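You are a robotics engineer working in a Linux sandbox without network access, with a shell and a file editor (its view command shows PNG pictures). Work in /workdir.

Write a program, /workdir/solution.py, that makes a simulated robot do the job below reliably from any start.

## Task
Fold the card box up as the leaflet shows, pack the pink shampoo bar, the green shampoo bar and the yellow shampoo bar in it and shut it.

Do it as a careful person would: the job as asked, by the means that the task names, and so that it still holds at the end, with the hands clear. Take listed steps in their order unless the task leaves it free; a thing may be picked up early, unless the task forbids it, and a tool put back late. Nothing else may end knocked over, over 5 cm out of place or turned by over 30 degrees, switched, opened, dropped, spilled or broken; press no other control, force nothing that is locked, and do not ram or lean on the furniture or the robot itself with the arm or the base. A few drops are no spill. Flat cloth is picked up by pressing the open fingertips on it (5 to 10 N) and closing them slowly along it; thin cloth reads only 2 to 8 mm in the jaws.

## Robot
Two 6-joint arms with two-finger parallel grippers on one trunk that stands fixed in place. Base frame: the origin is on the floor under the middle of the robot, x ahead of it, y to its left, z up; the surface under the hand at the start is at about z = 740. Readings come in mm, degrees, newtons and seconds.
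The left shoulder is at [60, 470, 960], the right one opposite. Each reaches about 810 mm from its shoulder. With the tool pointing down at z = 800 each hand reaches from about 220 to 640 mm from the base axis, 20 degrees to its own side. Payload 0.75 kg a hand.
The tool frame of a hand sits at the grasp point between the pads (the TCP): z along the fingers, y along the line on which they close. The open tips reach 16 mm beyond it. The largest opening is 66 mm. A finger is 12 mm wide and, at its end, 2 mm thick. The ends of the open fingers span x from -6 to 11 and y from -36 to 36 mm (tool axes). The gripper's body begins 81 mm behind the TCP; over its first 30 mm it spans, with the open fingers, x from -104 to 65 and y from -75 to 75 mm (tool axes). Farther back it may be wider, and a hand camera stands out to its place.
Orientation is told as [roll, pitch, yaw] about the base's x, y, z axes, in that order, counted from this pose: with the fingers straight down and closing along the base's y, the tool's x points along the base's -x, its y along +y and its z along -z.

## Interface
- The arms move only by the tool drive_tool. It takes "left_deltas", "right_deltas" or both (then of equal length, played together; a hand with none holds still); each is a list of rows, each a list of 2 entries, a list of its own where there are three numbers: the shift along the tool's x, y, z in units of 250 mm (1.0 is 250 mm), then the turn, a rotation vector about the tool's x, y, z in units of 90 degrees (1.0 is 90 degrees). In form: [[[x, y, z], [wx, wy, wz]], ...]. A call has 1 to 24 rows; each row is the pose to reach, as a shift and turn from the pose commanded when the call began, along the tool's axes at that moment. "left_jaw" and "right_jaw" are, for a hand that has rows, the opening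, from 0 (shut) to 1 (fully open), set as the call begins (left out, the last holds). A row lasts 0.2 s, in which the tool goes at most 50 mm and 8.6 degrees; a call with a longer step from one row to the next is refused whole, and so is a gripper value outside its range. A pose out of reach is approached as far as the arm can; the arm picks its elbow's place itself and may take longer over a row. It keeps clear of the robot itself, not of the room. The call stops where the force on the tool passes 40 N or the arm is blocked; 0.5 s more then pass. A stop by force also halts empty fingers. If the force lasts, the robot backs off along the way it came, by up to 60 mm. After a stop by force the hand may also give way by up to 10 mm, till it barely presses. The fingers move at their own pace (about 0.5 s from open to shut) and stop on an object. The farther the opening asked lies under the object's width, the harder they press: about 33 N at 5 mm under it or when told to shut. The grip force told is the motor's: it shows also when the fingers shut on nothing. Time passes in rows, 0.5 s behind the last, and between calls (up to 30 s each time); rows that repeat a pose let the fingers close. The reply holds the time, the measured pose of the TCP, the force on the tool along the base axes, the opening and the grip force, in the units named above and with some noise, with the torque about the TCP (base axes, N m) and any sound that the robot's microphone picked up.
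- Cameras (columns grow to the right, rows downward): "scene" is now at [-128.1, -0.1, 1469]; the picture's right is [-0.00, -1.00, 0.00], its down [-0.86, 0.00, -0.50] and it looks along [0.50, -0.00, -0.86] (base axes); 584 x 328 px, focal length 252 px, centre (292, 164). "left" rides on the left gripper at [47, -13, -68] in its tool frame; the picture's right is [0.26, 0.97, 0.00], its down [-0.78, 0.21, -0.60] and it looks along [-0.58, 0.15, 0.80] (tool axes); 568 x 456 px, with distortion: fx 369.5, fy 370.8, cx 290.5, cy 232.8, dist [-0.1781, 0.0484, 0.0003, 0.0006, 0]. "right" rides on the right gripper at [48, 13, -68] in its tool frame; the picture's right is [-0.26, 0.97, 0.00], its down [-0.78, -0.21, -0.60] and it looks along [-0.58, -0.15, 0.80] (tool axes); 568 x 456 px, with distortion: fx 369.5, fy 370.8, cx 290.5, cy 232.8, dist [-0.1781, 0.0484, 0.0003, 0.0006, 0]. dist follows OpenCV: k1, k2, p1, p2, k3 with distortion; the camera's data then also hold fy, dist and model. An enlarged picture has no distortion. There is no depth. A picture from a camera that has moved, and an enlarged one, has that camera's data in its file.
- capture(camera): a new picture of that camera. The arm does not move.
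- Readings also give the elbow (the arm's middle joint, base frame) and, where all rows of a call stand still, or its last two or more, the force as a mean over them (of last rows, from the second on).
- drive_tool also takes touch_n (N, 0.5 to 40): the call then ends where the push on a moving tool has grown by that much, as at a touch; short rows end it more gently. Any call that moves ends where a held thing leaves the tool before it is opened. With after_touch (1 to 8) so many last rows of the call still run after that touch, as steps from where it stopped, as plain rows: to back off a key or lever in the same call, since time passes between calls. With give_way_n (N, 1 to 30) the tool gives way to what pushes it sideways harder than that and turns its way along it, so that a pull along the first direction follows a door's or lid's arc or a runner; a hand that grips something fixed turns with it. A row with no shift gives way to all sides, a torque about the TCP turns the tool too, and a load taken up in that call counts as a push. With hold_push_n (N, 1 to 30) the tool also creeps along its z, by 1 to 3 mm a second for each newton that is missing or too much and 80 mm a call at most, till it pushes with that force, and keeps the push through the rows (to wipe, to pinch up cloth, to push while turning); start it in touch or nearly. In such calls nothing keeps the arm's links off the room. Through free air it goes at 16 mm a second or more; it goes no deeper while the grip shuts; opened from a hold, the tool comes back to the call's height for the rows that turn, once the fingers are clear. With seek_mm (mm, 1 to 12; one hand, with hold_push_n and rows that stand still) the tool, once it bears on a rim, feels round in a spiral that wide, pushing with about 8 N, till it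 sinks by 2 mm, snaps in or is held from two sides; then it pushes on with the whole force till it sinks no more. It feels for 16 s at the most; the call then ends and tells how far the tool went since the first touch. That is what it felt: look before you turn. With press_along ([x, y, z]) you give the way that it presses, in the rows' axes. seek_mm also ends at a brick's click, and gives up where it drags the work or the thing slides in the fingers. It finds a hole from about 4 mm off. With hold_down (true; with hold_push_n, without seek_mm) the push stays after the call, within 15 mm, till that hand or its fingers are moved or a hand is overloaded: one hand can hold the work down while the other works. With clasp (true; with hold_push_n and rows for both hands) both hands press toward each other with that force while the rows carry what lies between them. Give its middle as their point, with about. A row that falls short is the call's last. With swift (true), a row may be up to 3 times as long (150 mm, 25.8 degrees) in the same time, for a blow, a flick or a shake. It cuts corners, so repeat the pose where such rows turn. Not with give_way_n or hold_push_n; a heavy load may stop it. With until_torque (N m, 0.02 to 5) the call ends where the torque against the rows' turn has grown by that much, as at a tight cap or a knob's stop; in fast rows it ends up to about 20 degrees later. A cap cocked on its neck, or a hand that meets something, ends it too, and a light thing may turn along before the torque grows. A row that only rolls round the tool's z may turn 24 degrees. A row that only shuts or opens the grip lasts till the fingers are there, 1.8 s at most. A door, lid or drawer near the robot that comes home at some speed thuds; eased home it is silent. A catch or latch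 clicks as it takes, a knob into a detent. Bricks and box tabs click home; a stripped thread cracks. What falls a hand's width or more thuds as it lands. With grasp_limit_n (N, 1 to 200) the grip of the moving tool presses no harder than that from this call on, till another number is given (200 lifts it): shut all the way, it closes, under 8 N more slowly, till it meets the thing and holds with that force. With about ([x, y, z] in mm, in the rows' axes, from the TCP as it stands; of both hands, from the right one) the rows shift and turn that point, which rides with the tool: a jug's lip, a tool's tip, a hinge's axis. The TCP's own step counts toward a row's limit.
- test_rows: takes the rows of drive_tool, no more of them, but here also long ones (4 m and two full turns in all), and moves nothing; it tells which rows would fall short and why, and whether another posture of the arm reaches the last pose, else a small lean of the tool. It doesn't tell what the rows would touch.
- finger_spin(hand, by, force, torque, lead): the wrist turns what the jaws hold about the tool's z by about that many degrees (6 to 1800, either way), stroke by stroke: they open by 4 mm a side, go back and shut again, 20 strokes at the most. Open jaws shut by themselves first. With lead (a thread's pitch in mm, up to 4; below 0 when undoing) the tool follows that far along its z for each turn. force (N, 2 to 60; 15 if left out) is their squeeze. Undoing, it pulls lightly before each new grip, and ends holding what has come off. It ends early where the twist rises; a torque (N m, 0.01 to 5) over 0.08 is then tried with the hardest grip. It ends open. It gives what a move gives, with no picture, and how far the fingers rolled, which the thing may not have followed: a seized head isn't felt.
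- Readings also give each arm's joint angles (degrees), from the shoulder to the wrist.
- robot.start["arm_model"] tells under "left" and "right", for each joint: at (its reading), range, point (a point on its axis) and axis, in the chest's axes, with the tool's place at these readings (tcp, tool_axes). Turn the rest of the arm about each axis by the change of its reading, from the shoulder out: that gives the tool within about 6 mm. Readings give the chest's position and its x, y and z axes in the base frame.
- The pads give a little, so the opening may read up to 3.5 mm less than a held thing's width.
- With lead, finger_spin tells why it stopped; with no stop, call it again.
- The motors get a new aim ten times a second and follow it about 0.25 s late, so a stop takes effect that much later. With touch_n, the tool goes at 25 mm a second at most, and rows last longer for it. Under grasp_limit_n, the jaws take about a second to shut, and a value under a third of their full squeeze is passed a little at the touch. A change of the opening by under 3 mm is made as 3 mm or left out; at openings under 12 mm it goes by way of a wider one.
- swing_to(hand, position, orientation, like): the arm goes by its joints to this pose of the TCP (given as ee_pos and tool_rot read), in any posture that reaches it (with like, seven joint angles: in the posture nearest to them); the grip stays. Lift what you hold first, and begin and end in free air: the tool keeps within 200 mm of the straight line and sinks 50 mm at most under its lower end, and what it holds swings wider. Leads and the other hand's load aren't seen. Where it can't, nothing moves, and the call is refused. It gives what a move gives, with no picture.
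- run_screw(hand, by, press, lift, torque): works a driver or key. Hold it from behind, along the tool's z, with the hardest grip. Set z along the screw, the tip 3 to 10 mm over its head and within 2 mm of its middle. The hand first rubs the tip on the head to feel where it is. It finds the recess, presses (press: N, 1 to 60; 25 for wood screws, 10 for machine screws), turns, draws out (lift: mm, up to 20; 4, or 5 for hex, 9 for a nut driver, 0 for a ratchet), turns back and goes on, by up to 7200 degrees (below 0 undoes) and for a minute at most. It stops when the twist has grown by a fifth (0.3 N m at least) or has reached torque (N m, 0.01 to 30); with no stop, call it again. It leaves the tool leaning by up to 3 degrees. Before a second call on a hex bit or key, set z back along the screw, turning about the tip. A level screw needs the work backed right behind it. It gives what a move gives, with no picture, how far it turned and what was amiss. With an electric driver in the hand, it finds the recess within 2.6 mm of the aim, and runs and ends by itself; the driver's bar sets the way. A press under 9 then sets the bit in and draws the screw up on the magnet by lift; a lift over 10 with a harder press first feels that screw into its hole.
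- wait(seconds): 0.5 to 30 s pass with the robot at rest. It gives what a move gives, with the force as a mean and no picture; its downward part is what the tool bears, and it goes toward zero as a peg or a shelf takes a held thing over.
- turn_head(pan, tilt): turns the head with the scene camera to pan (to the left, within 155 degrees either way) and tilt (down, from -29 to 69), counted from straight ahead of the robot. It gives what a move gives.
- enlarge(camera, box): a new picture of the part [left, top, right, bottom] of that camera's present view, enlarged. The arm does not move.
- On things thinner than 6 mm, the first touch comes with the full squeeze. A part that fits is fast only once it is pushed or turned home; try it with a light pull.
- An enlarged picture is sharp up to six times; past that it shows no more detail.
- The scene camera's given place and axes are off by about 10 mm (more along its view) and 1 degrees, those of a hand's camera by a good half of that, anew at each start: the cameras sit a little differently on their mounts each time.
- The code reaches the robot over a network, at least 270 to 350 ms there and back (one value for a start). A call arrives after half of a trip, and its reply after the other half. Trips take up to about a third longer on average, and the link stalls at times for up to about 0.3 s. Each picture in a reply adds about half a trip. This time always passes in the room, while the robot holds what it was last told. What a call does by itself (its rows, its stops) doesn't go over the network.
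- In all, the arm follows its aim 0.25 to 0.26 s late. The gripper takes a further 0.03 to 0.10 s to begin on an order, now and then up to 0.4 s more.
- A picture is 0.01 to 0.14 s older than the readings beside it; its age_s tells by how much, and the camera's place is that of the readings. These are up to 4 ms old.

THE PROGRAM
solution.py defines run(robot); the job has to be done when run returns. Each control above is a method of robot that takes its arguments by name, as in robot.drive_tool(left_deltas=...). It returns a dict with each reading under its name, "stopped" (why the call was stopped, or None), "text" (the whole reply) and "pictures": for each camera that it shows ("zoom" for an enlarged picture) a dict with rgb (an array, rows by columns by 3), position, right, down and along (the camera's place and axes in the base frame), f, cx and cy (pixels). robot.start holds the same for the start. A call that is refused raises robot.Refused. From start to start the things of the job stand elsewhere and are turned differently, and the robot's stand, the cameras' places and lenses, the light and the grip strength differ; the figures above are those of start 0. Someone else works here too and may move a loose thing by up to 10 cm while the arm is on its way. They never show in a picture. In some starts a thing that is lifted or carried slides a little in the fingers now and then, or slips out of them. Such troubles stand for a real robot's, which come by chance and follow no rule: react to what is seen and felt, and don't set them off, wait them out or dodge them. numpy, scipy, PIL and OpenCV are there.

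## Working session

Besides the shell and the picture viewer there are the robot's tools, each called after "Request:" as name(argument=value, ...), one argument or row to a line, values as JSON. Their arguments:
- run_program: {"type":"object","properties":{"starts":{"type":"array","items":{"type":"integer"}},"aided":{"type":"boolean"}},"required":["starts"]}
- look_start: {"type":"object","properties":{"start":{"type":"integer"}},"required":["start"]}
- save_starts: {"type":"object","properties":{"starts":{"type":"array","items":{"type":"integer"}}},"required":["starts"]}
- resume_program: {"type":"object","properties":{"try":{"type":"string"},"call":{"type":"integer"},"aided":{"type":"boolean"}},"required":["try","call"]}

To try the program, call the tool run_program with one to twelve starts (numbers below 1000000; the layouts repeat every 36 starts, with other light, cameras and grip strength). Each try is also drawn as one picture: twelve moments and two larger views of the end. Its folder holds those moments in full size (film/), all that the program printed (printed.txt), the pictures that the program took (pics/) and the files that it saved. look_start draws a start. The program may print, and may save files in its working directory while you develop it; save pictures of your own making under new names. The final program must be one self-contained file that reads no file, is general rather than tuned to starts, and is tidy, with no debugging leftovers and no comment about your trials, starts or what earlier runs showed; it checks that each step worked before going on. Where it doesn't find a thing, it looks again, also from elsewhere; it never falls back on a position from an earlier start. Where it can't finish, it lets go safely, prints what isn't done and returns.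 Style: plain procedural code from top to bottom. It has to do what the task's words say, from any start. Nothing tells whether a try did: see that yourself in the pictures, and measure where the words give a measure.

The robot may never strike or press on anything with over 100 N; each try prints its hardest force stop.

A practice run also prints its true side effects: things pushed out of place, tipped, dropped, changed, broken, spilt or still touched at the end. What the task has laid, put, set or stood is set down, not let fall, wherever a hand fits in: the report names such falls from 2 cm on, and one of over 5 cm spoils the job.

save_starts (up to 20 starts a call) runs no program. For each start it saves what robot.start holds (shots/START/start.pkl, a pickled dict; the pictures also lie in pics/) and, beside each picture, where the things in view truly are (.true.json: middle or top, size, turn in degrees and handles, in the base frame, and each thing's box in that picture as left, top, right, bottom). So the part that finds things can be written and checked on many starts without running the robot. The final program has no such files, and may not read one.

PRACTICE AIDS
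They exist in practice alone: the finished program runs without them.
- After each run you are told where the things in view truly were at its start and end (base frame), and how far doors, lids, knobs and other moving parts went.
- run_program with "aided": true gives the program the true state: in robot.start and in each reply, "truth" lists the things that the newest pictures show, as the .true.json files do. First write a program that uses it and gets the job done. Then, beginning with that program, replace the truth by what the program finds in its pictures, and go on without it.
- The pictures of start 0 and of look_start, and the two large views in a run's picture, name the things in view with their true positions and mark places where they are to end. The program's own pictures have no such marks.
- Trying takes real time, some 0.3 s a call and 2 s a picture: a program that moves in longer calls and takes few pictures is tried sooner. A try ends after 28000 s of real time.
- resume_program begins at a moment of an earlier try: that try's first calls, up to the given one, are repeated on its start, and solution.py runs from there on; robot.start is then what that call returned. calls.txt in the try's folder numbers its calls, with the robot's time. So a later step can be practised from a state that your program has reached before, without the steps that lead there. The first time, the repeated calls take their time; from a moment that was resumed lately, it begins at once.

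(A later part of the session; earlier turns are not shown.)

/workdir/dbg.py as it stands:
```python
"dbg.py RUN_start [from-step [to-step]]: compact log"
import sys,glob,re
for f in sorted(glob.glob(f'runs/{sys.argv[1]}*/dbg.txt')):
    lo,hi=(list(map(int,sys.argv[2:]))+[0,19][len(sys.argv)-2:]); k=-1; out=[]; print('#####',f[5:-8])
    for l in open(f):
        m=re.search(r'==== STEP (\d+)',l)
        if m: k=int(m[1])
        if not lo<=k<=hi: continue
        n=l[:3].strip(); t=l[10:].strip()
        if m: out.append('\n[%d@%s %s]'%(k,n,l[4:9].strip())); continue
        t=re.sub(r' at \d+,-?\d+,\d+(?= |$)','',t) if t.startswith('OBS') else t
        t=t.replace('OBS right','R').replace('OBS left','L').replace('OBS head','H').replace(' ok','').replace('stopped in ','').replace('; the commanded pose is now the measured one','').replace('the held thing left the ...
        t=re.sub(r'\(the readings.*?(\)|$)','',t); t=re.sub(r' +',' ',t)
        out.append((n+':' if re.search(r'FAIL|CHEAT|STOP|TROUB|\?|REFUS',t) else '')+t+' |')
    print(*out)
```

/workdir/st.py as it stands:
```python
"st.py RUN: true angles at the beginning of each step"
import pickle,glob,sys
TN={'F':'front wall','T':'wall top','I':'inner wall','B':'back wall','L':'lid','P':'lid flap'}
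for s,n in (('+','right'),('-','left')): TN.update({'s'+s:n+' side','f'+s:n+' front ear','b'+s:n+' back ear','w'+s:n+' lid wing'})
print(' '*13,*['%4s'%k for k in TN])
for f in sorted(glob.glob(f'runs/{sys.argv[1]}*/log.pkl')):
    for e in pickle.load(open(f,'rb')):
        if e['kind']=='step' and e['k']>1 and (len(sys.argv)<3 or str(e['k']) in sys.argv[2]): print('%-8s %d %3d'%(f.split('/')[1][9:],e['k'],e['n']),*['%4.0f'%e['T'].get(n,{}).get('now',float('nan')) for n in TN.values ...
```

Request:
run_program(
  starts=[31,28,17,8,2,3,4,5,6,9,10,11],
  aided=true,
)

```text
start 31: the program ran to its end; ended at 1635 s after 712 calls; force stops 0; side effects: none; picture: runs/085_start31/film.png
truly, at the start (base frame, mm): card box middle [314.0, -134.0, 741.0], turned -178.0 degrees; shampoo bar middle [480.0, 88.0, 759.0], turned -74.0 degrees; card box inside top [314.0, -136.0, 743.0], turned -178.0 degrees; shampoo bar middle [569.0, 104.0, 759.0], turned -88.0 degrees; shampoo bar middle [657.0, 119.0, 759.0], turned -77.0 degrees; card box left side middle [433.0, -131.0, 741.0], turned to 0.0 degrees (shut 90.0, open 0.0); card box left back ear middle [435.0, -225.0, 741.0], turned to 0.0 degrees (shut 90.0, open 0.0); card box back wall middle [317.0, -228.0, 741.0], turned to -0.0 degrees (shut 90.0, open 0.0); card box left front ear middle [430.0, -34.0, 741.0], turned to -0.0 degrees (shut 90.0, open 0.0); card box front wall middle [312.0, -40.0, 741.0], turned to -0.0 degrees (shut 90.0, open 0.0); card box inner wall middle [310.0, 11.0, 741.0], turned to 0.0 degrees (shut 90.0, open 0.0); card box left lid wing middle [428.0, -317.0, 741.0], turned to 0.0 degrees (shut 90.0, open 0.0); card box lid middle [319.0, -317.0,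 741.0], turned to 0.0 degrees (shut 90.0, open 0.0); card box wall top middle [311.0, -14.0, 741.0], turned to -0.0 degrees (shut 90.0, open 0.0); box leaflet middle [677.0, -230.0, 873.0], turned -83.0 degrees; card box lid flap middle [321.0, -402.0, 741.0], turned to 0.0 degrees (shut 90.0, open 0.0)
truly, at the end (base frame, mm): card box middle [331.0, -48.0, 741.0], turned 179.0 degrees; shampoo bar middle [276.0, -37.0, 754.0], turned -1.0 degrees; card box inside top [331.0, -49.0, 743.0], turned 179.0 degrees; shampoo bar middle [334.0, -38.0, 754.0], turned -91.0 degrees; shampoo bar middle [387.0, -41.0, 754.0], turned -93.0 degrees; card box back wall middle [330.0, -120.0, 764.0], turned to 87.4 degrees (shut 90.0, open 0.0)
truly, parts that move: card box left side turns from 90 (shut) to 0 (open) degrees: 0 at the start, 0 to 147 on the way, 89.6 at the end; card box left back ear turns from 90 (shut) to 0 (open) degrees: 0 at the start, -25.4 to 161.3 on the way, 89.5 at the end; card box back wall turns from 90 (shut) to 0 (open) degrees: -0 at the start, -0.6 to 90.7 on the way, 87.4 at the end; card box left front ear turns from 90 (shut) to 0 (open) degrees: -0 at the start, -25.1 to 155.8 on the way, 89.6 at the end; card box front wall turns from 90 (shut) to 0 (open) degrees: -0 at the start, -2.3 to 90.6 on the way, 89.3 at the end; card box inner wall turns from 90 (shut) to 0 (open) degrees: 0 at the start, -1.3 to 107.1 on the way, 89 at the end; card box left lid wing turns from 90 (shut) to 0 (open) degrees: 0 at the start, 0 to 161.2 on the way, 94.5 at the end; card box lid turns from 90 (shut) to 0 (open) degrees: 0 at the start, -1.2 to 95.2 on the way, 95.2 at the end
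The box is folded, packed and shut.

start 28: the program ran to its end; ended at 1922 s after 849 calls; force stops 4, the hardest at 42 N; side effects: none; picture: runs/085_start28/film.png
truly, at the start (base frame, mm): card box middle [438.0, -121.0, 741.0], turned -179.0 degrees; shampoo bar middle [568.0, 295.0, 759.0], turned 173.0 degrees; card box inside top [438.0, -122.0, 743.0], turned -179.0 degrees; shampoo bar middle [549.0, 207.0, 759.0], turned 159.0 degrees; shampoo bar middle [529.0, 119.0, 759.0], turned 170.0 degrees; card box right side middle [319.0, -123.0, 741.0], turned to 0.0 degrees (shut 90.0, open 0.0); card box right front ear middle [317.0, -26.0, 741.0], turned to -0.0 degrees (shut 90.0, open 0.0); card box right back ear middle [321.0, -216.0, 741.0], turned to 0.0 degrees (shut 90.0, open 0.0); card box front wall middle [436.0, -26.0, 741.0], turned to -0.0 degrees (shut 90.0, open 0.0); card box back wall middle [440.0, -215.0, 741.0], turned to -0.0 degrees (shut 90.0, open 0.0); card box wall top middle [436.0, 0.0, 741.0], turned to -0.0 degrees (shut 90.0, open 0.0); card box inner wall middle [435.0, 25.0, 741.0], turned to 0.0 degrees (shut 90.0, open 0.0); card box right lid wing middle [332.0, -309.0, 741.0], turned to 0.0 degrees (shut 90.0, open 0.0); card box lid middle [441.0, -304.0, 741.0], turned to 0.0 degrees (shut 90.0, open 0.0); card box left side middle [557.0, -119.0, 741.0], turned to 0.0 degrees (shut 90.0, open 0.0); card box left front ear middle [555.0, -22.0, 741.0], turned to -0.0 degrees (shut 90.0, open 0.0)
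truly, at the end (base frame, mm): card box middle [417.0, -23.0, 741.0], turned -163.0 degrees; shampoo bar middle [367.0, -38.0, 754.0], turned -163.0 degrees; card box inside top [417.0, -24.0, 743.0], turned -163.0 degrees; shampoo bar middle [420.0, -23.0, 754.0], turned -163.0 degrees; shampoo bar middle [474.0, -8.0, 754.0], turned -163.0 degrees; card box lid flap middle [471.0, -206.0, 870.0], turned to 72.2 degrees (shut 90.0, open 0.0); card box right lid wing middle [371.0, -190.0, 818.0], turned to 91.2 degrees (shut 90.0, open 0.0); card box lid middle [462.0, -174.0, 804.0], turned to 33.6 degrees (shut 90.0, open 0.0); drying board middle [549.0, 207.0, 744.0], turned 167.0 degrees
truly, parts that move: card box right side turns from 90 (shut) to 0 (open) degrees: 0 at the start, 0 to 146.9 on the way, 89 at the end; card box right front ear turns from 90 (shut) to 0 (open) degrees: -0 at the start, -25.4 to 155.3 on the way, 89.6 at the end; card box right back ear turns from 90 (shut) to 0 (open) degrees: 0 at the start, -25.9 to 161.1 on the way, 92.2 at the end; card box front wall turns from 90 (shut) to 0 (open) degrees: -0 at the start, -1.2 to 90.7 on the way, 89.4 at the end; card box back wall turns from 90 (shut) to 0 (open) degrees: -0 at the start, -0.9 to 56.2 on the way, 15.9 at the end; card box wall top turns from 90 (shut) to 0 (open) degrees: -0 at the start, -0.2 to 119.1 on the way, 84.6 at the end; card box inner wall turns from 90 (shut) to 0 (open) degrees: 0 at the start, -1.4 to 110.7 on the way, 94.4 at the end; card box right lid wing turns from 90 (shut) to 0 (open) degrees: 0 at the start, 0 to 156.6 on the way, 91.2 at the end
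Trying to shut the lid: the right hand was stopped: stopped in row 20 (right hand): the force on the tool passed its limit at 41 N (the readings are from after the stop); the commanded pose is now the measured one.
Trying to shut the lid: the right hand was stopped: stopped in row 20 (right hand): the force on the tool passed its limit at 42 N (the readings are from after the stop); the commanded pose is now the measured one.
Trying to shut the lid: the right hand was stopped: stopped in row 20 (right hand): the force on the tool passed its limit at 41 N (the readings are from after the stop); the commanded pose is now the measured one.
Trying to shut the lid: the right hand was stopped: stopped in row 20 (right hand): the force on the tool passed its limit at 40 N (the readings are from after the stop); the commanded pose is now the measured one.
Not done: shut the lid.

start 17: the program ran to its end; ended at 1654 s after 757 calls; force stops 4, the hardest at 60 N; side effects: none; picture: runs/085_start17/film.png
truly, at the start (base frame, mm): card box middle [323.0, -81.0, 741.0], turned 10.0 degrees; shampoo bar middle [601.0, 309.0, 759.0], turned 120.0 degrees; card box inside top [323.0, -80.0, 743.0], turned 10.0 degrees; shampoo bar middle [519.0, 272.0, 759.0], turned 106.0 degrees; shampoo bar middle [437.0, 236.0, 759.0], turned 117.0 degrees; drying board middle [519.0, 272.0, 744.0], turned 114.0 degrees; card box back wall middle [307.0, 11.0, 741.0], turned to -0.0 degrees (shut 90.0, open 0.0); card box right side middle [440.0, -61.0, 741.0], turned to 0.0 degrees (shut 90.0, open 0.0); card box right back ear middle [424.0, 32.0, 741.0], turned to 0.0 degrees (shut 90.0, open 0.0); card box front wall middle [340.0, -174.0, 741.0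], turned to -0.0 degrees (shut 90.0, open 0.0); card box left side middle [206.0, -102.0, 741.0], turned to 0.0 degrees (shut 90.0, open 0.0); card box wall top middle [344.0, -200.0, 741.0], turned to -0.0 degrees (shut 90.0, open 0.0); card box right front ear middle [457.0, -156.0, 741.0], turned to -0.0 degrees (shut 90.0, open 0.0); card box lid middle [291.0, 99.0, 741.0], turned to 0.0 degrees (shut 90.0, open 0.0); card box inner wall middle [348.0, -225.0, 741.0], turned to 0.0 degrees (shut 90.0, open 0.0); card box right lid wing middle [398.0, 121.0, 741.0], turned to 0.0 degrees (shut 90.0, open 0.0)
truly, at the end (base frame, mm): card box middle [333.0, -60.0, 741.0], turned -179.0 degrees; shampoo bar middle [601.0, 309.0, 759.0], turned 120.0 degrees; card box inside top [333.0, -61.0, 743.0], turned -179.0 degrees; shampoo bar middle [334.0, -58.0, 754.0], turned 91.0 degrees; shampoo bar middle [278.0, -58.0, 754.0], turned -179.0 degrees; card box lid flap middle [337.0, -269.0, 869.0], turned to 52.8 degrees (shut 90.0, open 0.0); card box right lid wing middle [246.0, -214.0, 821.0], turned to 95.8 degrees (shut 90.0, open 0.0); card box lid middle [336.0, -221.0, 806.0], turned to 15.6 degrees (shut 90.0, open 0.0); card box left lid wing middle [427.0, -210.0, 821.0], turned to 93.0 degrees (shut 90.0, open 0.0); drying board middle [519.0, 272.0, 744.0], turned 114.0 degrees; card box back wall middle [335.0, -152.0, 752.0], turned to 26.4 degrees (shut 90.0, open 0.0); card box right back ear middle [263.0, -129.0, 764.0], turned to 90.6 degrees (shut 90.0, open 0.0)
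truly, parts that move: card box back wall turns from 90 (shut) to 0 (open) degrees: -0 at the start, -0.7 to 26.4 on the way, 26.4 at the end; card box right side turns from 90 (shut) to 0 (open) degrees: 0 at the start, 0 to 147.2 on the way, 89 at the end; card box right back ear turns from 90 (shut) to 0 (open) degrees: 0 at the start, -34 to 160.8 on the way, 90.6 at the end; card box front wall turns from 90 (shut) to 0 (open) degrees: -0 at the start, -0.6 to 90.7 on the way, 89.3 at the end; card box left side turns from 90 (shut) to 0 (open) degrees: 0 at the start, 0 to 144.1 on the way, 89 at the end; card box wall top turns from 90 (shut) to 0 (open) degrees: -0 at the start, -0.2 to 119.7 on the way, 86 at the end; card box right front ear turns from 90 (shut) to 0 (open) degrees: -0 at the start, -25.1 to 155.6 on the way, 89.6 at the end; card box lid turns from 90 (shut) to 0 (open) degrees: 0 at the start, -0.4 to 43.6 on the way, 15.6 at the end
Trying to pack the bars: the left hand was stopped: stopped in row 3 (left hand): the force on the tool passed its limit at 47 N (the readings are from after the stop); the commanded pose is now the measured one.
Trying to pack the bars: the left hand was stopped: stopped in row 3 (left hand): the force on the tool passed its limit at 58 N (the readings are from after the stop); the commanded pose is now the measured one.
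Trying to pack the bars: the left hand was stopped: stopped in row 3 (left hand): the force on the tool passed its limit at 49 N (the readings are from after the stop); the commanded pose is now the measured one.
Trying to pack the bars: the left hand was stopped: stopped in row 3 (left hand): the force on the tool passed its limit at 60 N (the readings are from after the stop); the commanded pose is now the measured one.
Not done: pack the bars, shut the lid.

start 8: the program ran to its end; ended at 1658 s after 744 calls; force stops 0; side effects: none; picture: runs/085_start8/film.png
truly, at the start (base frame, mm): card box middle [400.0, 9.0, 741.0], turned 172.0 degrees; shampoo bar middle [300.0, 353.0, 759.0], turned -102.0 degrees; card box inside top [400.0, 7.0, 743.0], turned 172.0 degrees; shampoo bar middle [386.0, 325.0, 759.0], turned -116.0 degrees; shampoo bar middle [471.0, 297.0, 759.0], turned -105.0 degrees; card box right side middle [282.0, 26.0, 741.0], turned to 0.0 degrees (shut 90.0, open 0.0); card box right back ear middle [269.0, -66.0, 741.0], turned to 0.0 degrees (shut 90.0, open 0.0); card box right front ear middle [297.0, 122.0, 741.0], turned to -0.0 degrees (shut 90.0, open 0.0); drying board middle [386.0, 325.0, 744.0], turned -108.0 degrees; card box back wall middle [387.0, -84.0, 741.0], turned to -0.0 degrees (shut 90.0, open 0.0); card box front wall middle [414.0, 102.0, 741.0], turned to -0.0 degrees (shut 90.0, open 0.0); card box right lid wing middle [265.0, -159.0, 741.0], turned to 0.0 degrees (shut 90.0, open 0.0); card box wall top middle [418.0, 128.0, 741.0], turned to -0.0 degrees (shut 90.0, open 0.0); card box inner wall middle [422.0, 153.0, 741.0], turned to 0.0 degrees (shut 90.0, open 0.0); card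 box lid middle [374.0, -172.0, 741.0], turned to 0.0 degrees (shut 90.0, open 0.0); card box left side middle [518.0, -8.0, 741.0], turned to 0.0 degrees (shut 90.0, open 0.0)
truly, at the end (base frame, mm): card box middle [328.0, -60.0, 741.0], turned 180.0 degrees; shampoo bar middle [273.0, -58.0, 754.0], turned -92.0 degrees; card box inside top [328.0, -61.0, 743.0], turned 180.0 degrees; shampoo bar middle [326.0, -59.0, 754.0], turned -91.0 degrees; shampoo bar middle [380.0, -61.0, 754.0], turned -91.0 degrees; drying board middle [386.0, 325.0, 744.0], turned -108.0 degrees; card box back wall middle [327.0, -132.0, 764.0], turned to 87.4 degrees (shut 90.0, open 0.0); card box right back ear middle [256.0, -127.0, 764.0], turned to 89.4 degrees (shut 90.0, open 0.0); card box left back ear middle [398.0, -129.0, 764.0], turned to 89.4 degrees (shut 90.0, open 0.0)
truly, parts that move: card box right side turns from 90 (shut) to 0 (open) degrees: 0 at the start, 0 to 152.6 on the way, 90.3 at the end; card box right back ear turns from 90 (shut) to 0 (open) degrees: 0 at the start, -45.7 to 160.2 on the way, 89.4 at the end; card box right front ear turns from 90 (shut) to 0 (open) degrees: -0 at the start, -45.1 to 156.3 on the way, 89.6 at the end; card box back wall turns from 90 (shut) to 0 (open) degrees: -0 at the start, -0.7 to 90.8 on the way, 87.4 at the end; card box front wall turns from 90 (shut) to 0 (open) degrees: -0 at the start, -1.2 to 90.7 on the way, 89.4 at the end; card box right lid wing turns from 90 (shut) to 0 (open) degrees: 0 at the start, 0 to 162.1 on the way, 94.9 at the end; card box wall top turns from 90 (shut) to 0 (open) degrees: -0 at the start, -0.2 to 119.8 on the way, 95 at the end; card box inner wall turns from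 90 (shut) to 0 (open) degrees: 0 at the start, -1.4 to 109.4 on the way, 84 at the end
The box is folded, packed and shut.

start 2: the program ran to its end; ended at 1781 s after 810 calls; force stops 1, the hardest at 47 N; side effects: bar pink on the floor; bar green on the floor; bar yellow on the floor; picture: runs/085_start2/film.png
truly, at the start (base frame, mm): card box middle [352.0, -143.0, 741.0], turned -175.0 degrees; shampoo bar middle [470.0, 111.0, 759.0], turned 32.0 degrees; card box inside top [353.0, -144.0, 743.0], turned -175.0 degrees; shampoo bar middle [431.0, 192.0, 759.0], turned 18.0 degrees; shampoo bar middle [391.0, 273.0, 759.0], turned 29.0 degrees; drying board middle [431.0, 192.0, 744.0], turned 26.0 degrees; card box front wall middle [344.0, -49.0, 741.0], turned to -0.0 degrees (shut 90.0, open 0.0); card box right side middle [234.0, -154.0, 741.0], turned to 0.0 degrees (shut 90.0, open 0.0); card box back wall middle [361.0, -236.0, 741.0], turned to -0.0 degrees (shut 90.0, open 0.0); card box wall top middle [341.0, -23.0, 741.0], turned to -0.0 degrees (shut 90.0, open 0.0); card box right front ear middle [225.0, -57.0, 741.0], turned to -0.0 degrees (shut 90.0, open 0.0); card box right back ear middle [243.0, -247.0, 741.0], turned to 0.0 degrees (shut 90.0, open 0.0); card box inner wall middle [339.0, 2.0, 741.0], turned to 0.0 degrees (shut 90.0, open 0.0); card box left side middle [471.0, -131.0, 741.0], turned to 0.0 degrees (shut 90.0, open 0.0); card box left front ear middle [462.0, -35.0, 741.0], turned to -0.0 degrees (shut 90.0, open 0.0); card box left back ear middle [480.0, -225.0, 741.0], turned to 0.0 degrees (shut 90.0, open 0.0)
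truly, at the end (base frame, mm): card box middle [326.0, 486.0, 77.0], turned -108.0 degrees; shampoo bar middle [345.0, 542.0, 12.0], turned -111.0 degrees; shampoo bar middle [440.0, 827.0, 11.0], turned -45.0 degrees; shampoo bar middle [287.0, 537.0, 11.0], turned -14.0 degrees; drying board middle [431.0, 192.0, 744.0], turned 26.0 degrees
truly, parts that move: card box front wall turns from 90 (shut) to 0 (open) degrees: -0 at the start, -2.7 to 90.7 on the way, 64.5 at the end; card box right side turns from 90 (shut) to 0 (open) degrees: 0 at the start, 0 to 150.4 on the way, 89.9 at the end; card box back wall turns from 90 (shut) to 0 (open) degrees: -0 at the start, -0.7 to 10.9 on the way, 10.7 at the end; card box wall top turns from 90 (shut) to 0 (open) degrees: -0 at the start, -0.2 to 119.7 on the way, 56.8 at the end; card box right front ear turns from 90 (shut) to 0 (open) degrees: -0 at the start, -37.1 to 156.1 on the way, 89.6 at the end; card box right back ear turns from 90 (shut) to 0 (open) degrees: 0 at the start, -37.7 to 161 on the way, 86.8 at the end; card box inner wall turns from 90 (shut) to 0 (open) degrees: 0 at the start, -3.4 to 108.6 on the way, 61.5 at the end; card box left side turns from 90 (shut) to 0 (open) degrees: 0 at the start, 0 to 148.5 on the way, 89.9 at the end
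Trying to raise the back wall: the back wall did not rise.
Trying to raise the back wall: the flap was missed.
Trying to shut the lid: the right hand was stopped: stopped in row 20 (right hand): the force on the tool passed its limit at 47 N (the readings are from after the stop); the commanded pose is now the measured one.
Trying to shut the lid: the box is not seen as it should be.
gave up (dev)

start 3: the program ran to its end; ended at 1750 s after 777 calls; force stops 0; side effects: none; picture: runs/085_start3/film.png
truly, at the start (base frame, mm): card box middle [372.0, -110.0, 741.0], turned 154.0 degrees; shampoo bar middle [390.0, 241.0, 759.0], turned -105.0 degrees; card box inside top [371.0, -111.0, 743.0], turned 154.0 degrees; shampoo bar middle [474.0, 209.0, 759.0], turned -119.0 degrees; shampoo bar middle [558.0, 176.0, 759.0], turned -108.0 degrees; card box right side middle [265.0, -58.0, 741.0], turned to 0.0 degrees (shut 90.0, open 0.0); card box back wall middle [331.0, -195.0, 741.0], turned to -0.0 degrees (shut 90.0, open 0.0); card box front wall middle [413.0, -25.0, 741.0], turned to -0.0 degrees (shut 90.0, open 0.0); card box right back ear middle [224.0, -143.0, 741.0], turned to 0.0 degrees (shut 90.0, open 0.0); card box wall top middle [424.0, -2.0, 741.0], turned to -0.0 degrees (shut 90.0, open 0.0); card box right front ear middle [307.0, 29.0, 741.0], turned to -0.0 degrees (shut 90.0, open 0.0); card box inner wall middle [435.0, 21.0, 741.0], turned to 0.0 degrees (shut 90.0, open 0.0); card box left side middle [480.0, -161.0, 741.0], turned to 0.0 degrees (shut 90.0, open 0.0); card box left back ear middle [439.0, -246.0, 741.0], turned to 0.0 degrees (shut 90.0, open 0.0); card box left front ear middle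 [521.0, -74.0, 741.0], turned to -0.0 degrees (shut 90.0, open 0.0); card box lid middle [293.0, -275.0, 741.0], turned to -0.0 degrees (shut 90.0, open 0.0)
truly, at the end (base frame, mm): card box middle [340.0, -53.0, 742.0], turned -177.0 degrees; shampoo bar middle [285.0, -56.0, 754.0], turned -87.0 degrees; card box inside top [340.0, -55.0, 743.0], turned -177.0 degrees; shampoo bar middle [343.0, -54.0, 754.0], turned -87.0 degrees; shampoo bar middle [398.0, -49.0, 754.0], turned -88.0 degrees; drying board middle [474.0, 209.0, 744.0], turned -111.0 degrees; card box back wall middle [344.0, -125.0, 764.0], turned to 87.4 degrees (shut 90.0, open 0.0); card box right back ear middle [273.0, -125.0, 764.0], turned to 89.4 degrees (shut 90.0, open 0.0)
truly, parts that move: card box right side turns from 90 (shut) to 0 (open) degrees: 0 at the start, 0 to 153 on the way, 89.9 at the end; card box back wall turns from 90 (shut) to 0 (open) degrees: -0 at the start, -0.8 to 90.6 on the way, 87.4 at the end; card box front wall turns from 90 (shut) to 0 (open) degrees: -0 at the start, -2.1 to 90.7 on the way, 89.4 at the end; card box right back ear turns from 90 (shut) to 0 (open) degrees: 0 at the start, -47.4 to 161.7 on the way, 89.4 at the end; card box wall top turns from 90 (shut) to 0 (open) degrees: -0 at the start, -0.2 to 119.6 on the way, 95.1 at the end; card box right front ear turns from 90 (shut) to 0 (open) degrees: -0 at the start, -46.9 to 155.2 on the way, 89.6 at the end; card box inner wall turns from 90 (shut) to 0 (open) degrees: 0 at the start, -1.3 to 108.3 on the way, 84 at the end; card box left side turns from 90 (shut) to 0 (open) degrees: 0 at the start, 0 to 147.8 on the way, 89.8 at the end
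The box is folded, packed and shut.

start 4: the program ran to its end; ended at 1709 s after 744 calls; force stops 0; side effects: none; picture: runs/085_start4/film.png
truly, at the start (base frame, mm): card box middle [409.0, -84.0, 741.0], turned -158.0 degrees; shampoo bar middle [429.0, 245.0, 759.0], turned -92.0 degrees; card box inside top [410.0, -86.0, 743.0], turned -158.0 degrees; shampoo bar middle [518.0, 232.0, 759.0], turned -106.0 degrees; shampoo bar middle [607.0, 220.0, 759.0], turned -95.0 degrees; card box right side middle [299.0, -128.0, 741.0], turned to 0.0 degrees (shut 90.0, open 0.0); card box right front ear middle [263.0, -38.0, 741.0], turned to -0.0 degrees (shut 90.0, open 0.0); card box front wall middle [374.0, 4.0, 741.0], turned to -0.0 degrees (shut 90.0, open 0.0); card box wall top middle [365.0, 28.0, 741.0], turned to -0.0 degrees (shut 90.0, open 0.0); card box right back ear middle [334.0, -215.0, 741.0], turned to 0.0 degrees (shut 90.0, open 0.0); card box back wall middle [444.0, -172.0, 741.0], turned to -0.0 degrees (shut 90.0, open 0.0); card box inner wall middle [355.0, 51.0, 741.0], turned to 0.0 degrees (shut 90.0, open 0.0); card box left side middle [520.0, -40.0, 741.0], turned to 0.0 degrees (shut 90.0, open 0.0); card box left front ear middle [484.0, 50.0, 741.0], turned to -0.0 degrees (shut 90.0, open 0.0); card box right lid wing middle [377.0, -297.0, 741.0], turned to 0.0 degrees (shut 90.0, open 0.0); card box lid middle [478.0, -254.0, 741.0], turned to 0.0 degrees (shut 90.0, open 0.0)
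truly, at the end (base frame, mm): card box middle [319.0, -53.0, 741.0], turned -179.0 degrees; shampoo bar middle [263.0, -51.0, 754.0], turned -89.0 degrees; card box inside top [319.0, -54.0, 743.0], turned -179.0 degrees; shampoo bar middle [317.0, -51.0, 754.0], turned -89.0 degrees; shampoo bar middle [375.0, -51.0, 754.0], turned -90.0 degrees; drying board middle [518.0, 232.0, 744.0], turned -98.0 degrees; card box back wall middle [320.0, -125.0, 764.0], turned to 87.4 degrees (shut 90.0, open 0.0); card box right back ear middle [249.0, -122.0, 764.0], turned to 89.7 degrees (shut 90.0, open 0.0)
truly, parts that move: card box right side turns from 90 (shut) to 0 (open) degrees: 0 at the start, 0 to 146.8 on the way, 89.2 at the end; card box right front ear turns from 90 (shut) to 0 (open) degrees: -0 at the start, -25.7 to 155.8 on the way, 89.6 at the end; card box front wall turns from 90 (shut) to 0 (open) degrees: -0 at the start, -3 to 90.7 on the way, 89.3 at the end; card box wall top turns from 90 (shut) to 0 (open) degrees: -0 at the start, -0.2 to 118.3 on the way, 91.1 at the end; card box right back ear turns from 90 (shut) to 0 (open) degrees: 0 at the start, -26.1 to 161.4 on the way, 89.7 at the end; card box back wall turns from 90 (shut) to 0 (open) degrees: -0 at the start, -0.7 to 90.7 on the way, 87.4 at the end; card box inner wall turns from 90 (shut) to 0 (open) degrees: 0 at the start, -1.2 to 108.4 on the way, 88 at the end; card box left side turns from 90 (shut) to 0 (open) degrees: 0 at the start, 0 to 148.5 on the way, 89.7 at the end
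The box is folded, packed and shut.

start 5: the program ran to its end; ended at 1912 s after 831 calls; force stops 0; side effects: none; picture: runs/085_start5/film.png
truly, at the start (base frame, mm): card box middle [345.0, -258.0, 741.0], turned -147.0 degrees; shampoo bar middle [344.0, 89.0, 759.0], turned -62.0 degrees; card box inside top [346.0, -260.0, 743.0], turned -147.0 degrees; shampoo bar middle [428.0, 122.0, 759.0], turned -76.0 degrees; shampoo bar middle [511.0, 155.0, 759.0], turned -65.0 degrees; card box front wall middle [294.0, -179.0, 741.0], turned to -0.0 degrees (shut 90.0, open 0.0); card box wall top middle [280.0, -157.0, 741.0], turned to -0.0 degrees (shut 90.0, open 0.0); card box back wall middle [396.0, -337.0, 741.0], turned to -0.0 degrees (shut 90.0, open 0.0); card box left side middle [445.0, -194.0, 741.0], turned to 0.0 degrees (shut 90.0, open 0.0); card box right side middle [245.0, -323.0, 741.0], turned to 0.0 degrees (shut 90.0, open 0.0); card box inner wall middle [266.0, -136.0, 741.0], turned to 0.0 degrees (shut 90.0, open 0.0); card box left front ear middle [392.0, -112.0, 741.0], turned to -0.0 degrees (shut 90.0, open 0.0); card box left back ear middle [496.0, -272.0, 741.0], turned to 0.0 degrees (shut 90.0, open 0.0); card box right back ear middle [296.0, -401.0, 741.0], turned to 0.0 degrees (shut 90.0, open 0.0); card box lid middle [444.0, -412.0, 741.0], turned to 0.0 degrees (shut 90.0, open 0.0); drying board middle [428.0, 122.0, 744.0], turned -68.0 degrees
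truly, at the end (base frame, mm): card box middle [343.0, -98.0, 741.0], turned -176.0 degrees; shampoo bar middle [296.0, -97.0, 754.0], turned 6.0 degrees; card box inside top [343.0, -100.0, 743.0], turned -176.0 degrees; shampoo bar middle [348.0, -95.0, 754.0], turned 7.0 degrees; shampoo bar middle [398.0, -80.0, 754.0], turned 4.0 degrees; card box lid flap middle [349.0, -194.0, 893.0], turned to 65.3 degrees (shut 90.0, open 0.0); card box lid middle [351.0, -212.0, 820.0], turned to 76.1 degrees (shut 90.0, open 0.0); card box right lid wing middle [260.0, -202.0, 822.0], turned to 97.1 degrees (shut 90.0, open 0.0); card box left lid wing middle [440.0, -188.0, 822.0], turned to 94.4 degrees (shut 90.0, open 0.0); card box back wall middle [349.0, -192.0, 747.0], turned to 15.1 degrees (shut 90.0, open 0.0); card box right back ear middle [275.0, -166.0, 764.0], turned to 103.7 degrees (shut 90.0, open 0.0); card box left back ear middle [419.0, -155.0, 764.0], turned to 103.7 degrees (shut 90.0, open 0.0)
truly, parts that move: card box front wall turns from 90 (shut) to 0 (open) degrees: -0 at the start, -3.6 to 90.7 on the way, 89.4 at the end; card box wall top turns from 90 (shut) to 0 (open) degrees: -0 at the start, -0.2 to 120 on the way, 94.3 at the end; card box back wall turns from 90 (shut) to 0 (open) degrees: -0 at the start, -0.7 to 49.3 on the way, 15.1 at the end; card box left side turns from 90 (shut) to 0 (open) degrees: 0 at the start, 0 to 146.9 on the way, 89.8 at the end; card box right side turns from 90 (shut) to 0 (open) degrees: 0 at the start, 0 to 150.1 on the way, 89.8 at the end; card box inner wall turns from 90 (shut) to 0 (open) degrees: 0 at the start, -1.2 to 110.1 on the way, 84.8 at the end; card box left front ear turns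 from 90 (shut) to 0 (open) degrees: -0 at the start, -24.2 to 156.8 on the way, 89.6 at the end; card box left back ear turns from 90 (shut) to 0 (open) degrees: 0 at the start, -24.6 to 163.2 on the way, 103.7 at the end
Trying to raise the back wall: the back wall did not rise.
Trying to raise the back wall: the flap was missed.
Trying to raise the back wall: the flap was missed.
Trying to shut the lid: the lid does not stay shut.
gave up (dev)

start 6: the program ran to its end; ended at 1730 s after 758 calls; force stops 4, the hardest at 40 N; side effects: bar box roll is still touched; bar box lid is still touched; picture: runs/085_start6/film.png
truly, at the start (base frame, mm): card box middle [305.0, -66.0, 741.0], turned 146.0 degrees; shampoo bar middle [352.0, 307.0, 759.0], turned -98.0 degrees; card box inside top [304.0, -68.0, 743.0], turned 146.0 degrees; shampoo bar middle [440.0, 285.0, 759.0], turned -112.0 degrees; shampoo bar middle [527.0, 263.0, 759.0], turned -101.0 degrees; drying board middle [440.0, 285.0, 744.0], turned -104.0 degrees; card box front wall middle [357.0, 12.0, 741.0], turned to -0.0 degrees (shut 90.0, open 0.0); card box right side middle [206.0, 0.0, 741.0], turned to 0.0 degrees (shut 90.0, open 0.0); card box wall top middle [371.0, 34.0, 741.0], turned to -0.0 degrees (shut 90.0, open 0.0); card box right front ear middle [259.0, 80.0, 741.0], turned to -0.0 degrees (shut 90.0, open 0.0); card box inner wall middle [386.0, 55.0, 741.0], turned to -0.0 degrees (shut 90.0, open 0.0); card box back wall middle [252.0, -145.0, 741.0], turned to -0.0 degrees (shut 90.0, open 0.0); card box left side middle [404.0, -132.0, 741.0], turned to 0.0 degrees (shut 90.0, open 0.0); card box left front ear middle [457.0, -52.0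, 741.0], turned to -0.0 degrees (shut 90.0, open 0.0); card box left back ear middle [352.0, -210.0, 741.0], turned to 0.0 degrees (shut 90.0, open 0.0); card box lid middle [203.0, -219.0, 741.0], turned to -0.0 degrees (shut 90.0, open 0.0)
truly, at the end (base frame, mm): card box middle [356.0, -30.0, 741.0], turned -168.0 degrees; shampoo bar middle [302.0, -38.0, 754.0], turned -78.0 degrees; card box inside top [357.0, -31.0, 743.0], turned -168.0 degrees; shampoo bar middle [361.0, -29.0, 754.0], turned -78.0 degrees; shampoo bar middle [411.0, -19.0, 754.0], turned -79.0 degrees; card box wall top middle [342.0, 37.0, 786.0], turned to 89.8 degrees (shut 90.0, open 0.0); card box lid flap middle [357.0, -33.0, 891.0], turned to 55.5 degrees (shut 90.0, open 0.0); card box front wall middle [342.0, 40.0, 764.0], turned to 90.5 degrees (shut 90.0, open 0.0); card box inner wall middle [343.0, 33.0, 764.0], turned to 89.3 degrees (shut 90.0, open 0.0); card box right front ear middle [276.0, 23.0, 764.0], turned to 90.0 degrees (shut 90.0, open 0.0); card box lid middle [368.0, -86.0, 836.0], turned to 64.7 degrees (shut 90.0, open 0.0); card box left side middle [451.0, -9.0, 764.0], turned to 89.2 degrees (shut 90.0, open 0.0); card box right side middle [262.0, -50.0, 764.0], turned to 89.3 degrees (shut 90.0, open 0.0); card box left lid wing middle [455.0, -52.0, 829.0], turned to 92.0 degrees (shut 90.0, open 0.0); card box right lid wing middle [277.0, -90.0, 829.0], turned to 94.8 degrees (shut 90.0, open 0.0); card box left back ear middle [440.0, -78.0, 764.0], turned to 98.8 degrees (shut 90.0, open 0.0)
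truly, parts that move: card box front wall turns from 90 (shut) to 0 (open) degrees: -0 at the start, -3.4 to 90.8 on the way, 90.5 at the end; card box right side turns from 90 (shut) to 0 (open) degrees: 0 at the start, 0 to 149.5 on the way, 89.3 at the end; card box wall top turns from 90 (shut) to 0 (open) degrees: -0 at the start, -0.1 to 119 on the way, 89.8 at the end; card box right front ear turns from 90 (shut) to 0 (open) degrees: -0 at the start, -31.6 to 155.8 on the way, 90 at the end; card box inner wall turns from 90 (shut) to 0 (open) degrees: -0 at the start, -1.2 to 109.5 on the way, 89.3 at the end; card box back wall turns from 90 (shut) to 0 (open) degrees: -0 at the start, -0.7 to 60.5 on the way, 23.8 at the end; card box left side turns from 90 (shut) to 0 (open) degrees: 0 at the start, 0 to 147.7 on the way, 89.2 at the end; card box left front ear turns from 90 (shut) to 0 (open) degrees: -0 at the start, -27.2 to 156 on the way, 90.5 at the end
Trying to roll the front wall over: the left hand does not reach [339. -40. 771.].
Trying to shut the lid: the right hand was stopped: stopped in row 20 (right hand): the force on the tool passed its limit at 40 N (the readings are from after the stop); the commanded pose is now the measured one.
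Trying to shut the lid: the right hand was stopped: stopped in row 20 (right hand): the force on the tool passed its limit at 40 N (the readings are from after the stop); the commanded pose is now the measured one.
Trying to shut the lid: the right hand was stopped: stopped in row 20 (right hand): the force on the tool passed its limit at 40 N (the readings are from after the stop); the commanded pose is now the measured one.
gave up (dev)

start 9: the program ran to its end; ended at 1718 s after 752 calls; force stops 0; side effects: none; picture: runs/085_start9/film.png
truly, at the start (base frame, mm): card box middle [318.0, -173.0, 741.0], turned 176.0 degrees; shampoo bar middle [404.0, 105.0, 759.0], turned -5.0 degrees; card box inside top [318.0, -175.0, 743.0], turned 176.0 degrees; shampoo bar middle [420.0, 193.0, 759.0], turned -19.0 degrees; shampoo bar middle [437.0, 281.0, 759.0], turned -8.0 degrees; card box front wall middle [325.0, -79.0, 741.0], turned to -0.0 degrees (shut 90.0, open 0.0); card box wall top middle [326.0, -53.0, 741.0], turned to -0.0 degrees (shut 90.0, open 0.0); card box inner wall middle [328.0, -28.0, 741.0], turned to 0.0 degrees (shut 90.0, open 0.0); card box left front ear middle [443.0, -85.0, 741.0], turned to -0.0 degrees (shut 90.0, open 0.0); card box left side middle [437.0, -182.0, 741.0], turned to 0.0 degrees (shut 90.0, open 0.0); card box back wall middle [311.0, -267.0, 741.0], turned to -0.0 degrees (shut 90.0, open 0.0); card box left back ear middle [430.0, -275.0, 741.0], turned to 0.0 degrees (shut 90.0, open 0.0); drying board middle [420.0, 193.0, 744.0], turned -11.0 degrees; card box lid middle [305.0, -356.0, 741.0], turned to -0.0 degrees (shut 90.0, open 0.0); card box left lid wing middle [413.0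, -367.0, 741.0], turned to 0.0 degrees (shut 90.0, open 0.0); card box lid flap middle [299.0, -441.0, 741.0], turned to 0.0 degrees (shut 90.0, open 0.0)
truly, at the end (base frame, mm): card box middle [340.0, -65.0, 741.0], turned -178.0 degrees; shampoo bar middle [397.0, -61.0, 754.0], turned 2.0 degrees; card box inside top [340.0, -67.0, 743.0], turned -178.0 degrees; shampoo bar middle [340.0, -62.0, 754.0], turned 2.0 degrees; shampoo bar middle [284.0, -64.0, 754.0], turned 3.0 degrees; drying board middle [420.0, 193.0, 744.0], turned -11.0 degrees; card box back wall middle [342.0, -138.0, 764.0], turned to 87.4 degrees (shut 90.0, open 0.0); card box right back ear middle [271.0, -136.0, 764.0], turned to 89.4 degrees (shut 90.0, open 0.0); card box left back ear middle [413.0, -131.0, 764.0], turned to 89.6 degrees (shut 90.0, open 0.0)
truly, parts that move: card box front wall turns from 90 (shut) to 0 (open) degrees: -0 at the start, -4.4 to 90.8 on the way, 89.4 at the end; card box wall top turns from 90 (shut) to 0 (open) degrees: -0 at the start, -0.2 to 120.5 on the way, 83.7 at the end; card box inner wall turns from 90 (shut) to 0 (open) degrees: 0 at the start, -1.3 to 109.1 on the way, 95.4 at the end; card box left front ear turns from 90 (shut) to 0 (open) degrees: -0 at the start, -31.1 to 155.9 on the way, 89.6 at the end; card box left side turns from 90 (shut) to 0 (open) degrees: 0 at the start, 0 to 149.2 on the way, 89.7 at the end; card box back wall turns from 90 (shut) to 0 (open) degrees: -0 at the start, -0.6 to 91.4 on the way, 87.4 at the end; card box left back ear turns from 90 (shut) to 0 (open) degrees: 0 at the start, -31.7 to 161.2 on the way, 89.6 at the end; card box lid turns from 90 (shut) to 0 (open) degrees: -0 at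 the start, -0.7 to 95.4 on the way, 95.4 at the end
Trying to roll the front wall over: the left hand does not reach [337. -40. 762.].
The box is folded, packed and shut.

start 10: the program ran to its end; ended at 1720 s after 749 calls; force stops 0; side effects: none; picture: runs/085_start10/film.png
truly, at the start (base frame, mm): card box middle [337.0, -142.0, 741.0], turned -168.0 degrees; shampoo bar middle [442.0, 337.0, 759.0], turned -148.0 degrees; card box inside top [337.0, -143.0, 743.0], turned -168.0 degrees; shampoo bar middle [482.0, 256.0, 759.0], turned -162.0 degrees; shampoo bar middle [522.0, 176.0, 759.0], turned -151.0 degrees; drying board middle [482.0, 256.0, 744.0], turned -154.0 degrees; card box wall top middle [313.0, -24.0, 741.0], turned to -0.0 degrees (shut 90.0, open 0.0); card box inner wall middle [308.0, 1.0, 741.0], turned to 0.0 degrees (shut 90.0, open 0.0); card box front wall middle [318.0, -49.0, 741.0], turned to -0.0 degrees (shut 90.0, open 0.0); card box right front ear middle [201.0, -71.0, 741.0], turned to -0.0 degrees (shut 90.0, open 0.0); card box left front ear middle [434.0, -23.0, 741.0], turned to -0.0 degrees (shut 90.0, open 0.0); card box right side middle [220.0, -166.0, 741.0], turned to 0.0 degrees (shut 90.0, open 0.0); card box left side middle [454.0, -117.0, 741.0], turned to 0.0 degrees (shut 90.0, open 0.0); card box back wall middle [356.0, -234.0, 741.0], turned to -0.0 degrees (shut 90.0, open 0.0); card box right back ear middle [240.0, -257.0, 741.0], turned to 0.0 degrees (shut 90.0, open 0.0); card box left back ear middle [472.0, -209.0, 741.0], turned to 0.0 degrees (shut 90.0, open 0.0)
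truly, at the end (base frame, mm): card box middle [333.0, -52.0, 741.0], turned -178.0 degrees; shampoo bar middle [281.0, -56.0, 754.0], turned -88.0 degrees; card box inside top [333.0, -53.0, 743.0], turned -178.0 degrees; shampoo bar middle [334.0, -52.0, 754.0], turned -178.0 degrees; shampoo bar middle [393.0, -51.0, 754.0], turned -88.0 degrees; drying board middle [482.0, 256.0, 744.0], turned -154.0 degrees; card box back wall middle [335.0, -124.0, 764.0], turned to 87.4 degrees (shut 90.0, open 0.0); card box right back ear middle [264.0, -123.0, 764.0], turned to 89.4 degrees (shut 90.0, open 0.0)
truly, parts that move: card box wall top turns from 90 (shut) to 0 (open) degrees: -0 at the start, -0.2 to 117.4 on the way, 94.9 at the end; card box inner wall turns from 90 (shut) to 0 (open) degrees: 0 at the start, -1.6 to 107.2 on the way, 84.2 at the end; card box front wall turns from 90 (shut) to 0 (open) degrees: -0 at the start, -1.8 to 90.8 on the way, 89.4 at the end; card box right front ear turns from 90 (shut) to 0 (open) degrees: -0 at the start, -28.1 to 155.9 on the way, 89.6 at the end; card box left front ear turns from 90 (shut) to 0 (open) degrees: -0 at the start, -20 to 155.6 on the way, 89.6 at the end; card box right side turns from 90 (shut) to 0 (open) degrees: 0 at the start, 0 to 148.3 on the way, 89.2 at the end; card box left side turns from 90 (shut) to 0 (open) degrees: 0 at the start, 0 to 145.3 on the way, 89.8 at the end; card box back wall turns from 90 (shut) to 0 (open) degrees: -0 at the start, -0.7 to 90.7 on the way, 87.4 at the end
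The box is folded, packed and shut.

start 11: the program ran to its end; ended at 1923 s after 867 calls; force stops 0; side effects: none; picture: runs/085_start11/film.png
truly, at the start (base frame, mm): card box middle [411.0, -40.0, 741.0], turned -161.0 degrees; shampoo bar middle [530.0, 286.0, 759.0], turned 121.0 degrees; card box inside top [412.0, -41.0, 743.0], turned -161.0 degrees; shampoo bar middle [448.0, 248.0, 759.0], turned 107.0 degrees; shampoo bar middle [366.0, 210.0, 759.0], turned 118.0 degrees; drying board middle [448.0, 248.0, 744.0], turned 115.0 degrees; card box right side middle [299.0, -78.0, 741.0], turned to 0.0 degrees (shut 90.0, open 0.0); card box front wall middle [380.0, 49.0, 741.0], turned to -0.0 degrees (shut 90.0, open 0.0); card box right front ear middle [267.0, 13.0, 741.0], turned to -0.0 degrees (shut 90.0, open 0.0); card box wall top middle [372.0, 74.0, 741.0], turned to -0.0 degrees (shut 90.0, open 0.0); card box inner wall middle [364.0, 98.0, 741.0], turned to 0.0 degrees (shut 90.0, open 0.0); card box back wall middle [442.0, -129.0, 741.0], turned to -0.0 degrees (shut 90.0, open 0.0); card box right back ear middle [329.0, -167.0, 741.0], turned to 0.0 degrees (shut 90.0, open 0.0); card box left side middle [524.0, -1.0, 741.0], turned to 0.0 degrees (shut 90.0, open 0.0); card box left front ear middle [492.0, 91.0, 741.0], turned to -0.0 degrees (shut 90.0, open 0.0); card box left back ear middle [554.0, -89.0, 741.0], turned to 0.0 degrees (shut 90.0, open 0.0)
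truly, at the end (base frame, mm): card box middle [335.0, -51.0, 741.0], turned 180.0 degrees; shampoo bar middle [391.0, -50.0, 754.0], turned 179.0 degrees; card box inside top [335.0, -53.0, 743.0], turned 180.0 degrees; shampoo bar middle [333.0, -49.0, 754.0], turned 180.0 degrees; shampoo bar middle [281.0, -49.0, 754.0], turned 179.0 degrees; drying board middle [448.0, 248.0, 744.0], turned 115.0 degrees; card box back wall middle [335.0, -124.0, 764.0], turned to 87.4 degrees (shut 90.0, open 0.0); card box right back ear middle [264.0, -119.0, 764.0], turned to 89.4 degrees (shut 90.0, open 0.0)
truly, parts that move: card box right side turns from 90 (shut) to 0 (open) degrees: 0 at the start, 0 to 151.7 on the way, 90.4 at the end; card box front wall turns from 90 (shut) to 0 (open) degrees: -0 at the start, -1.6 to 90.9 on the way, 89.3 at the end; card box right front ear turns from 90 (shut) to 0 (open) degrees: -0 at the start, -42.5 to 155.6 on the way, 89.6 at the end; card box wall top turns from 90 (shut) to 0 (open) degrees: -0 at the start, -0.2 to 120 on the way, 87.7 at the end; card box inner wall turns from 90 (shut) to 0 (open) degrees: 0 at the start, -1.3 to 108.5 on the way, 91.4 at the end; card box back wall turns from 90 (shut) to 0 (open) degrees: -0 at the start, -0.6 to 90.7 on the way, 87.4 at the end; card box right back ear turns from 90 (shut) to 0 (open) degrees: 0 at the start, -43 to 161.6 on the way, 89.4 at the end; card box left side turns from 90 (shut) to 0 (open) degrees: 0 at the start, 0 to 146.4 on the way, 89.7 at the end
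Trying to find the box and the bars: the arms could not be measured against the blank.
The box is folded, packed and shut.
```

```bash
cd /workdir; export OMP_NUM_THREADS=1 OPENBLAS_NUM_THREADS=1
for s in 28 17 2 5 6; do python3 st.py 085_start$s 9 10 11 | cut -c1-200; python3 dbg.py 085_start$s 9 9 | cut -c1-700; done
```

```text
                 F    T    I    B    L    P   s+   f+   b+   w+   s-   f-   b-   w-
28       9 653   89   83   96   -0    0   72   89   90   91   92   89   90   90   93
##### 085_start28

[9@653 1518s] H 5 -6 0.3 | > carry 180 [360. -60. 740.] | H 6 -6 -0.3 | > pin_front | L 8 -5 -0.1 | 686:H 6 -5 0.1 B 36/9? L 2/29? P 73/72 | 688:R 6 -5 0.8 B 25/9? L 7/29? | 690:R 7 -3 0.3 B 23/9? L 8/29? |
                 F    T    I    B    L    P   s+   f+   b+   w+   s-   f-   b-   w-
17       9 612   89   80   98   -0    0   50   89   90   91   96   89   90   90   93
##### 085_start17

[9@612 1409s] H -6 -4 0.6 | > carry 180 [330. -60. 740.] | H -6 -4 0.8 | > pin_front | L -7 -1 1.0 | 645:H -5 -4 0.8 B 43/26? L -0/16? P 49/53? | 647:R -5 -5 1.4 T 82/86 B 30/26? L 7/16? P 49/53? | 649:R -4 -4 0.8 T 82/86 B 30/26? L 7/16? P 49/nan? |
                 F    T    I    B    L    P   s+   f+   b+   w+   s-   f-   b-   w-
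2        9 629   89   80   99   -0    0   65   90   90   90   94   89   90   90   93
2        9 669   89   87   92   11   27   65   90   90   90   94   89   90   90   93
2        9 688   89   89   90   11   27   65   90   90   90   94   89   90   90   93
28       9 653   89   83   96   -0    0   72   89   90   91   92   89   90   90   93
##### 085_start2

[9@629 1435s] H -2 5 -0.3 | > carry 180 [330. -60. 740.] | H -2 4 -0.4 | > pin_front | L -2 7 -0.6 | 662:H -2 5 -0.1 B 6/11 L 10/27 P 62/65? | 664:R -1 4 -0.3 T 82/87 I 97/92 B 6/11 L 10/27 P 62/65? | 666:R -2 5 -0.3 T 82/87 I 97/92 B 6/11 L 10/27 P 62/nan? | 667:TROUBLE the back wall did not rise ['raise_back_wall:1483'] | > let_go | 
[9@669 1536s] H -2 5 -0.1 B 6/11 L 10/27 | > pin_front | L -1 9 -0.2 T 82/87 I 97/92 B 6/11 | 678:TROUBLE the flap was missed ['raise_back_wall:1469'] | > let_go | 
[9@688 1573s] 689:H -2 5 -0.9 B 39/11 L -1/27 P 65/65? | 691:R -3 3 -0.3 T 82/89 I 97/90 B 39/11 L -1/27 P 65/65? | 693:R -2 4 -0.9 T 82/89 I 97/90 B 39/11 L -1/27 P 65/nan? |
##### 085_start28

[9@653 1518s] H 5 -6 0.3 | > carry 180 [360. -60. 740.] | H 6 -6 -0.3 | > pin_front | L 8 -5 -0.1 | 686:H 6 -5 0.1 B 36/9? L 2/29? P 73/72 | 688:R 6 -5 0.8 B 25/9? L 7/29? | 690:R 7 -3 0.3 B 23/9? L 8/29? |
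                 F    T    I    B    L    P   s+   f+   b+   w+   s-   f-   b-   w-
5        9 572   89   83   96   -0    0   51   89   90   91   97   89   90   90   94
5        9 612   89   86   93   12   29   58   89   90   91   97   89   90   90   94
5        9 631   89   87   92    8   28   58   89   90   91   97   89   90   90   94
5        9 650   89   87   92    8   28   58   89   90   91   97   89   90   90   94
##### 085_start5

[9@572 1360s] H 3 0 -0.5 | > carry 180 [330. -60. 740.] | H 4 -0 -0.5 | > pin_front | L 4 0 -0.3 | 605:H 4 -0 0.1 B 6/12 L 9/29 P 83/58? | 607:R 6 -4 0.0 T 82/86 I 97/93 B 6/12 L 9/29 P 83/58? | 609:R 3 -2 -0.1 T 82/86 I 97/93 B 6/12 L 9/29 P 83/nan? | 610:TROUBLE the back wall did not rise ['raise_back_wall:1483'] | > let_go | 
[9@612 1462s] H 4 -0 0.1 B 6/12 L 9/29 P 83/58 | > pin_front | L 3 1 0.6 T 82/86 I 97/93 B 6/12 P 83/58 | 621:TROUBLE the flap was missed ['raise_back_wall:1469'] | > let_go | 
[9@631 1501s] H 4 -1 -0.6 B 4/8 L 9/28 P 76/58 | > pin_front | L 3 1 -0.2 T 82/87 I 97/92 B 4/8 P 76/58 | 640:TROUBLE the flap was missed ['raise_back_wall:1469'] | > let_go | 
[9@650 1538s] 651:H 4 -1 -0.7 B 5/8? L 8/28? P 77/58 | 653:R 4 -4 -0.2 T 82/87 I 97/92 B 20/8? L 7/28? P 77/58 | 655:R 3 -2 -0.8 T 82/87 I 97/92 B 20/8? L 7/28? | > carry 180 [330. -60. 740.] | H 4 -0 -0.5 B 20/9 L 7/28 P 77/58 | > pin_front | L 4 1 -0.3 T 82/87 I 97/92 B 20/9 P 77/58 | 688:H 4 -0 0.1 B 24/14 L 8/30 P 76/55? | 690:R 4 -3 0.5 T 82/88 I 97/91 B 24/14 L 8/30 P 76/55? | 692:R 3 -2 -0.2 T 82/88 I 97/91 B 24/14 L 8/30 P 76/nan? |
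                 F    T    I    B    L    P   s+   f+   b+   w+   s-   f-   b-   w-
6        9 584   89   82   97   -0    0   46   89   90   90   95   89   90   91   94
##### 085_start6

[9@584 1371s] H -5 2 -0.8 P 39/46 | > carry 180 [330. -60. 740.] | H -7 2 -0.2 P 39/46 | > pin_front | L -6 4 -0.1 P 39/46 | 617:H -6 4 -0.5 B 32/27? L 9/17? P 59/52 | R -6 3 0.2 B 32/27 L 9/17 P 59/52 |
```

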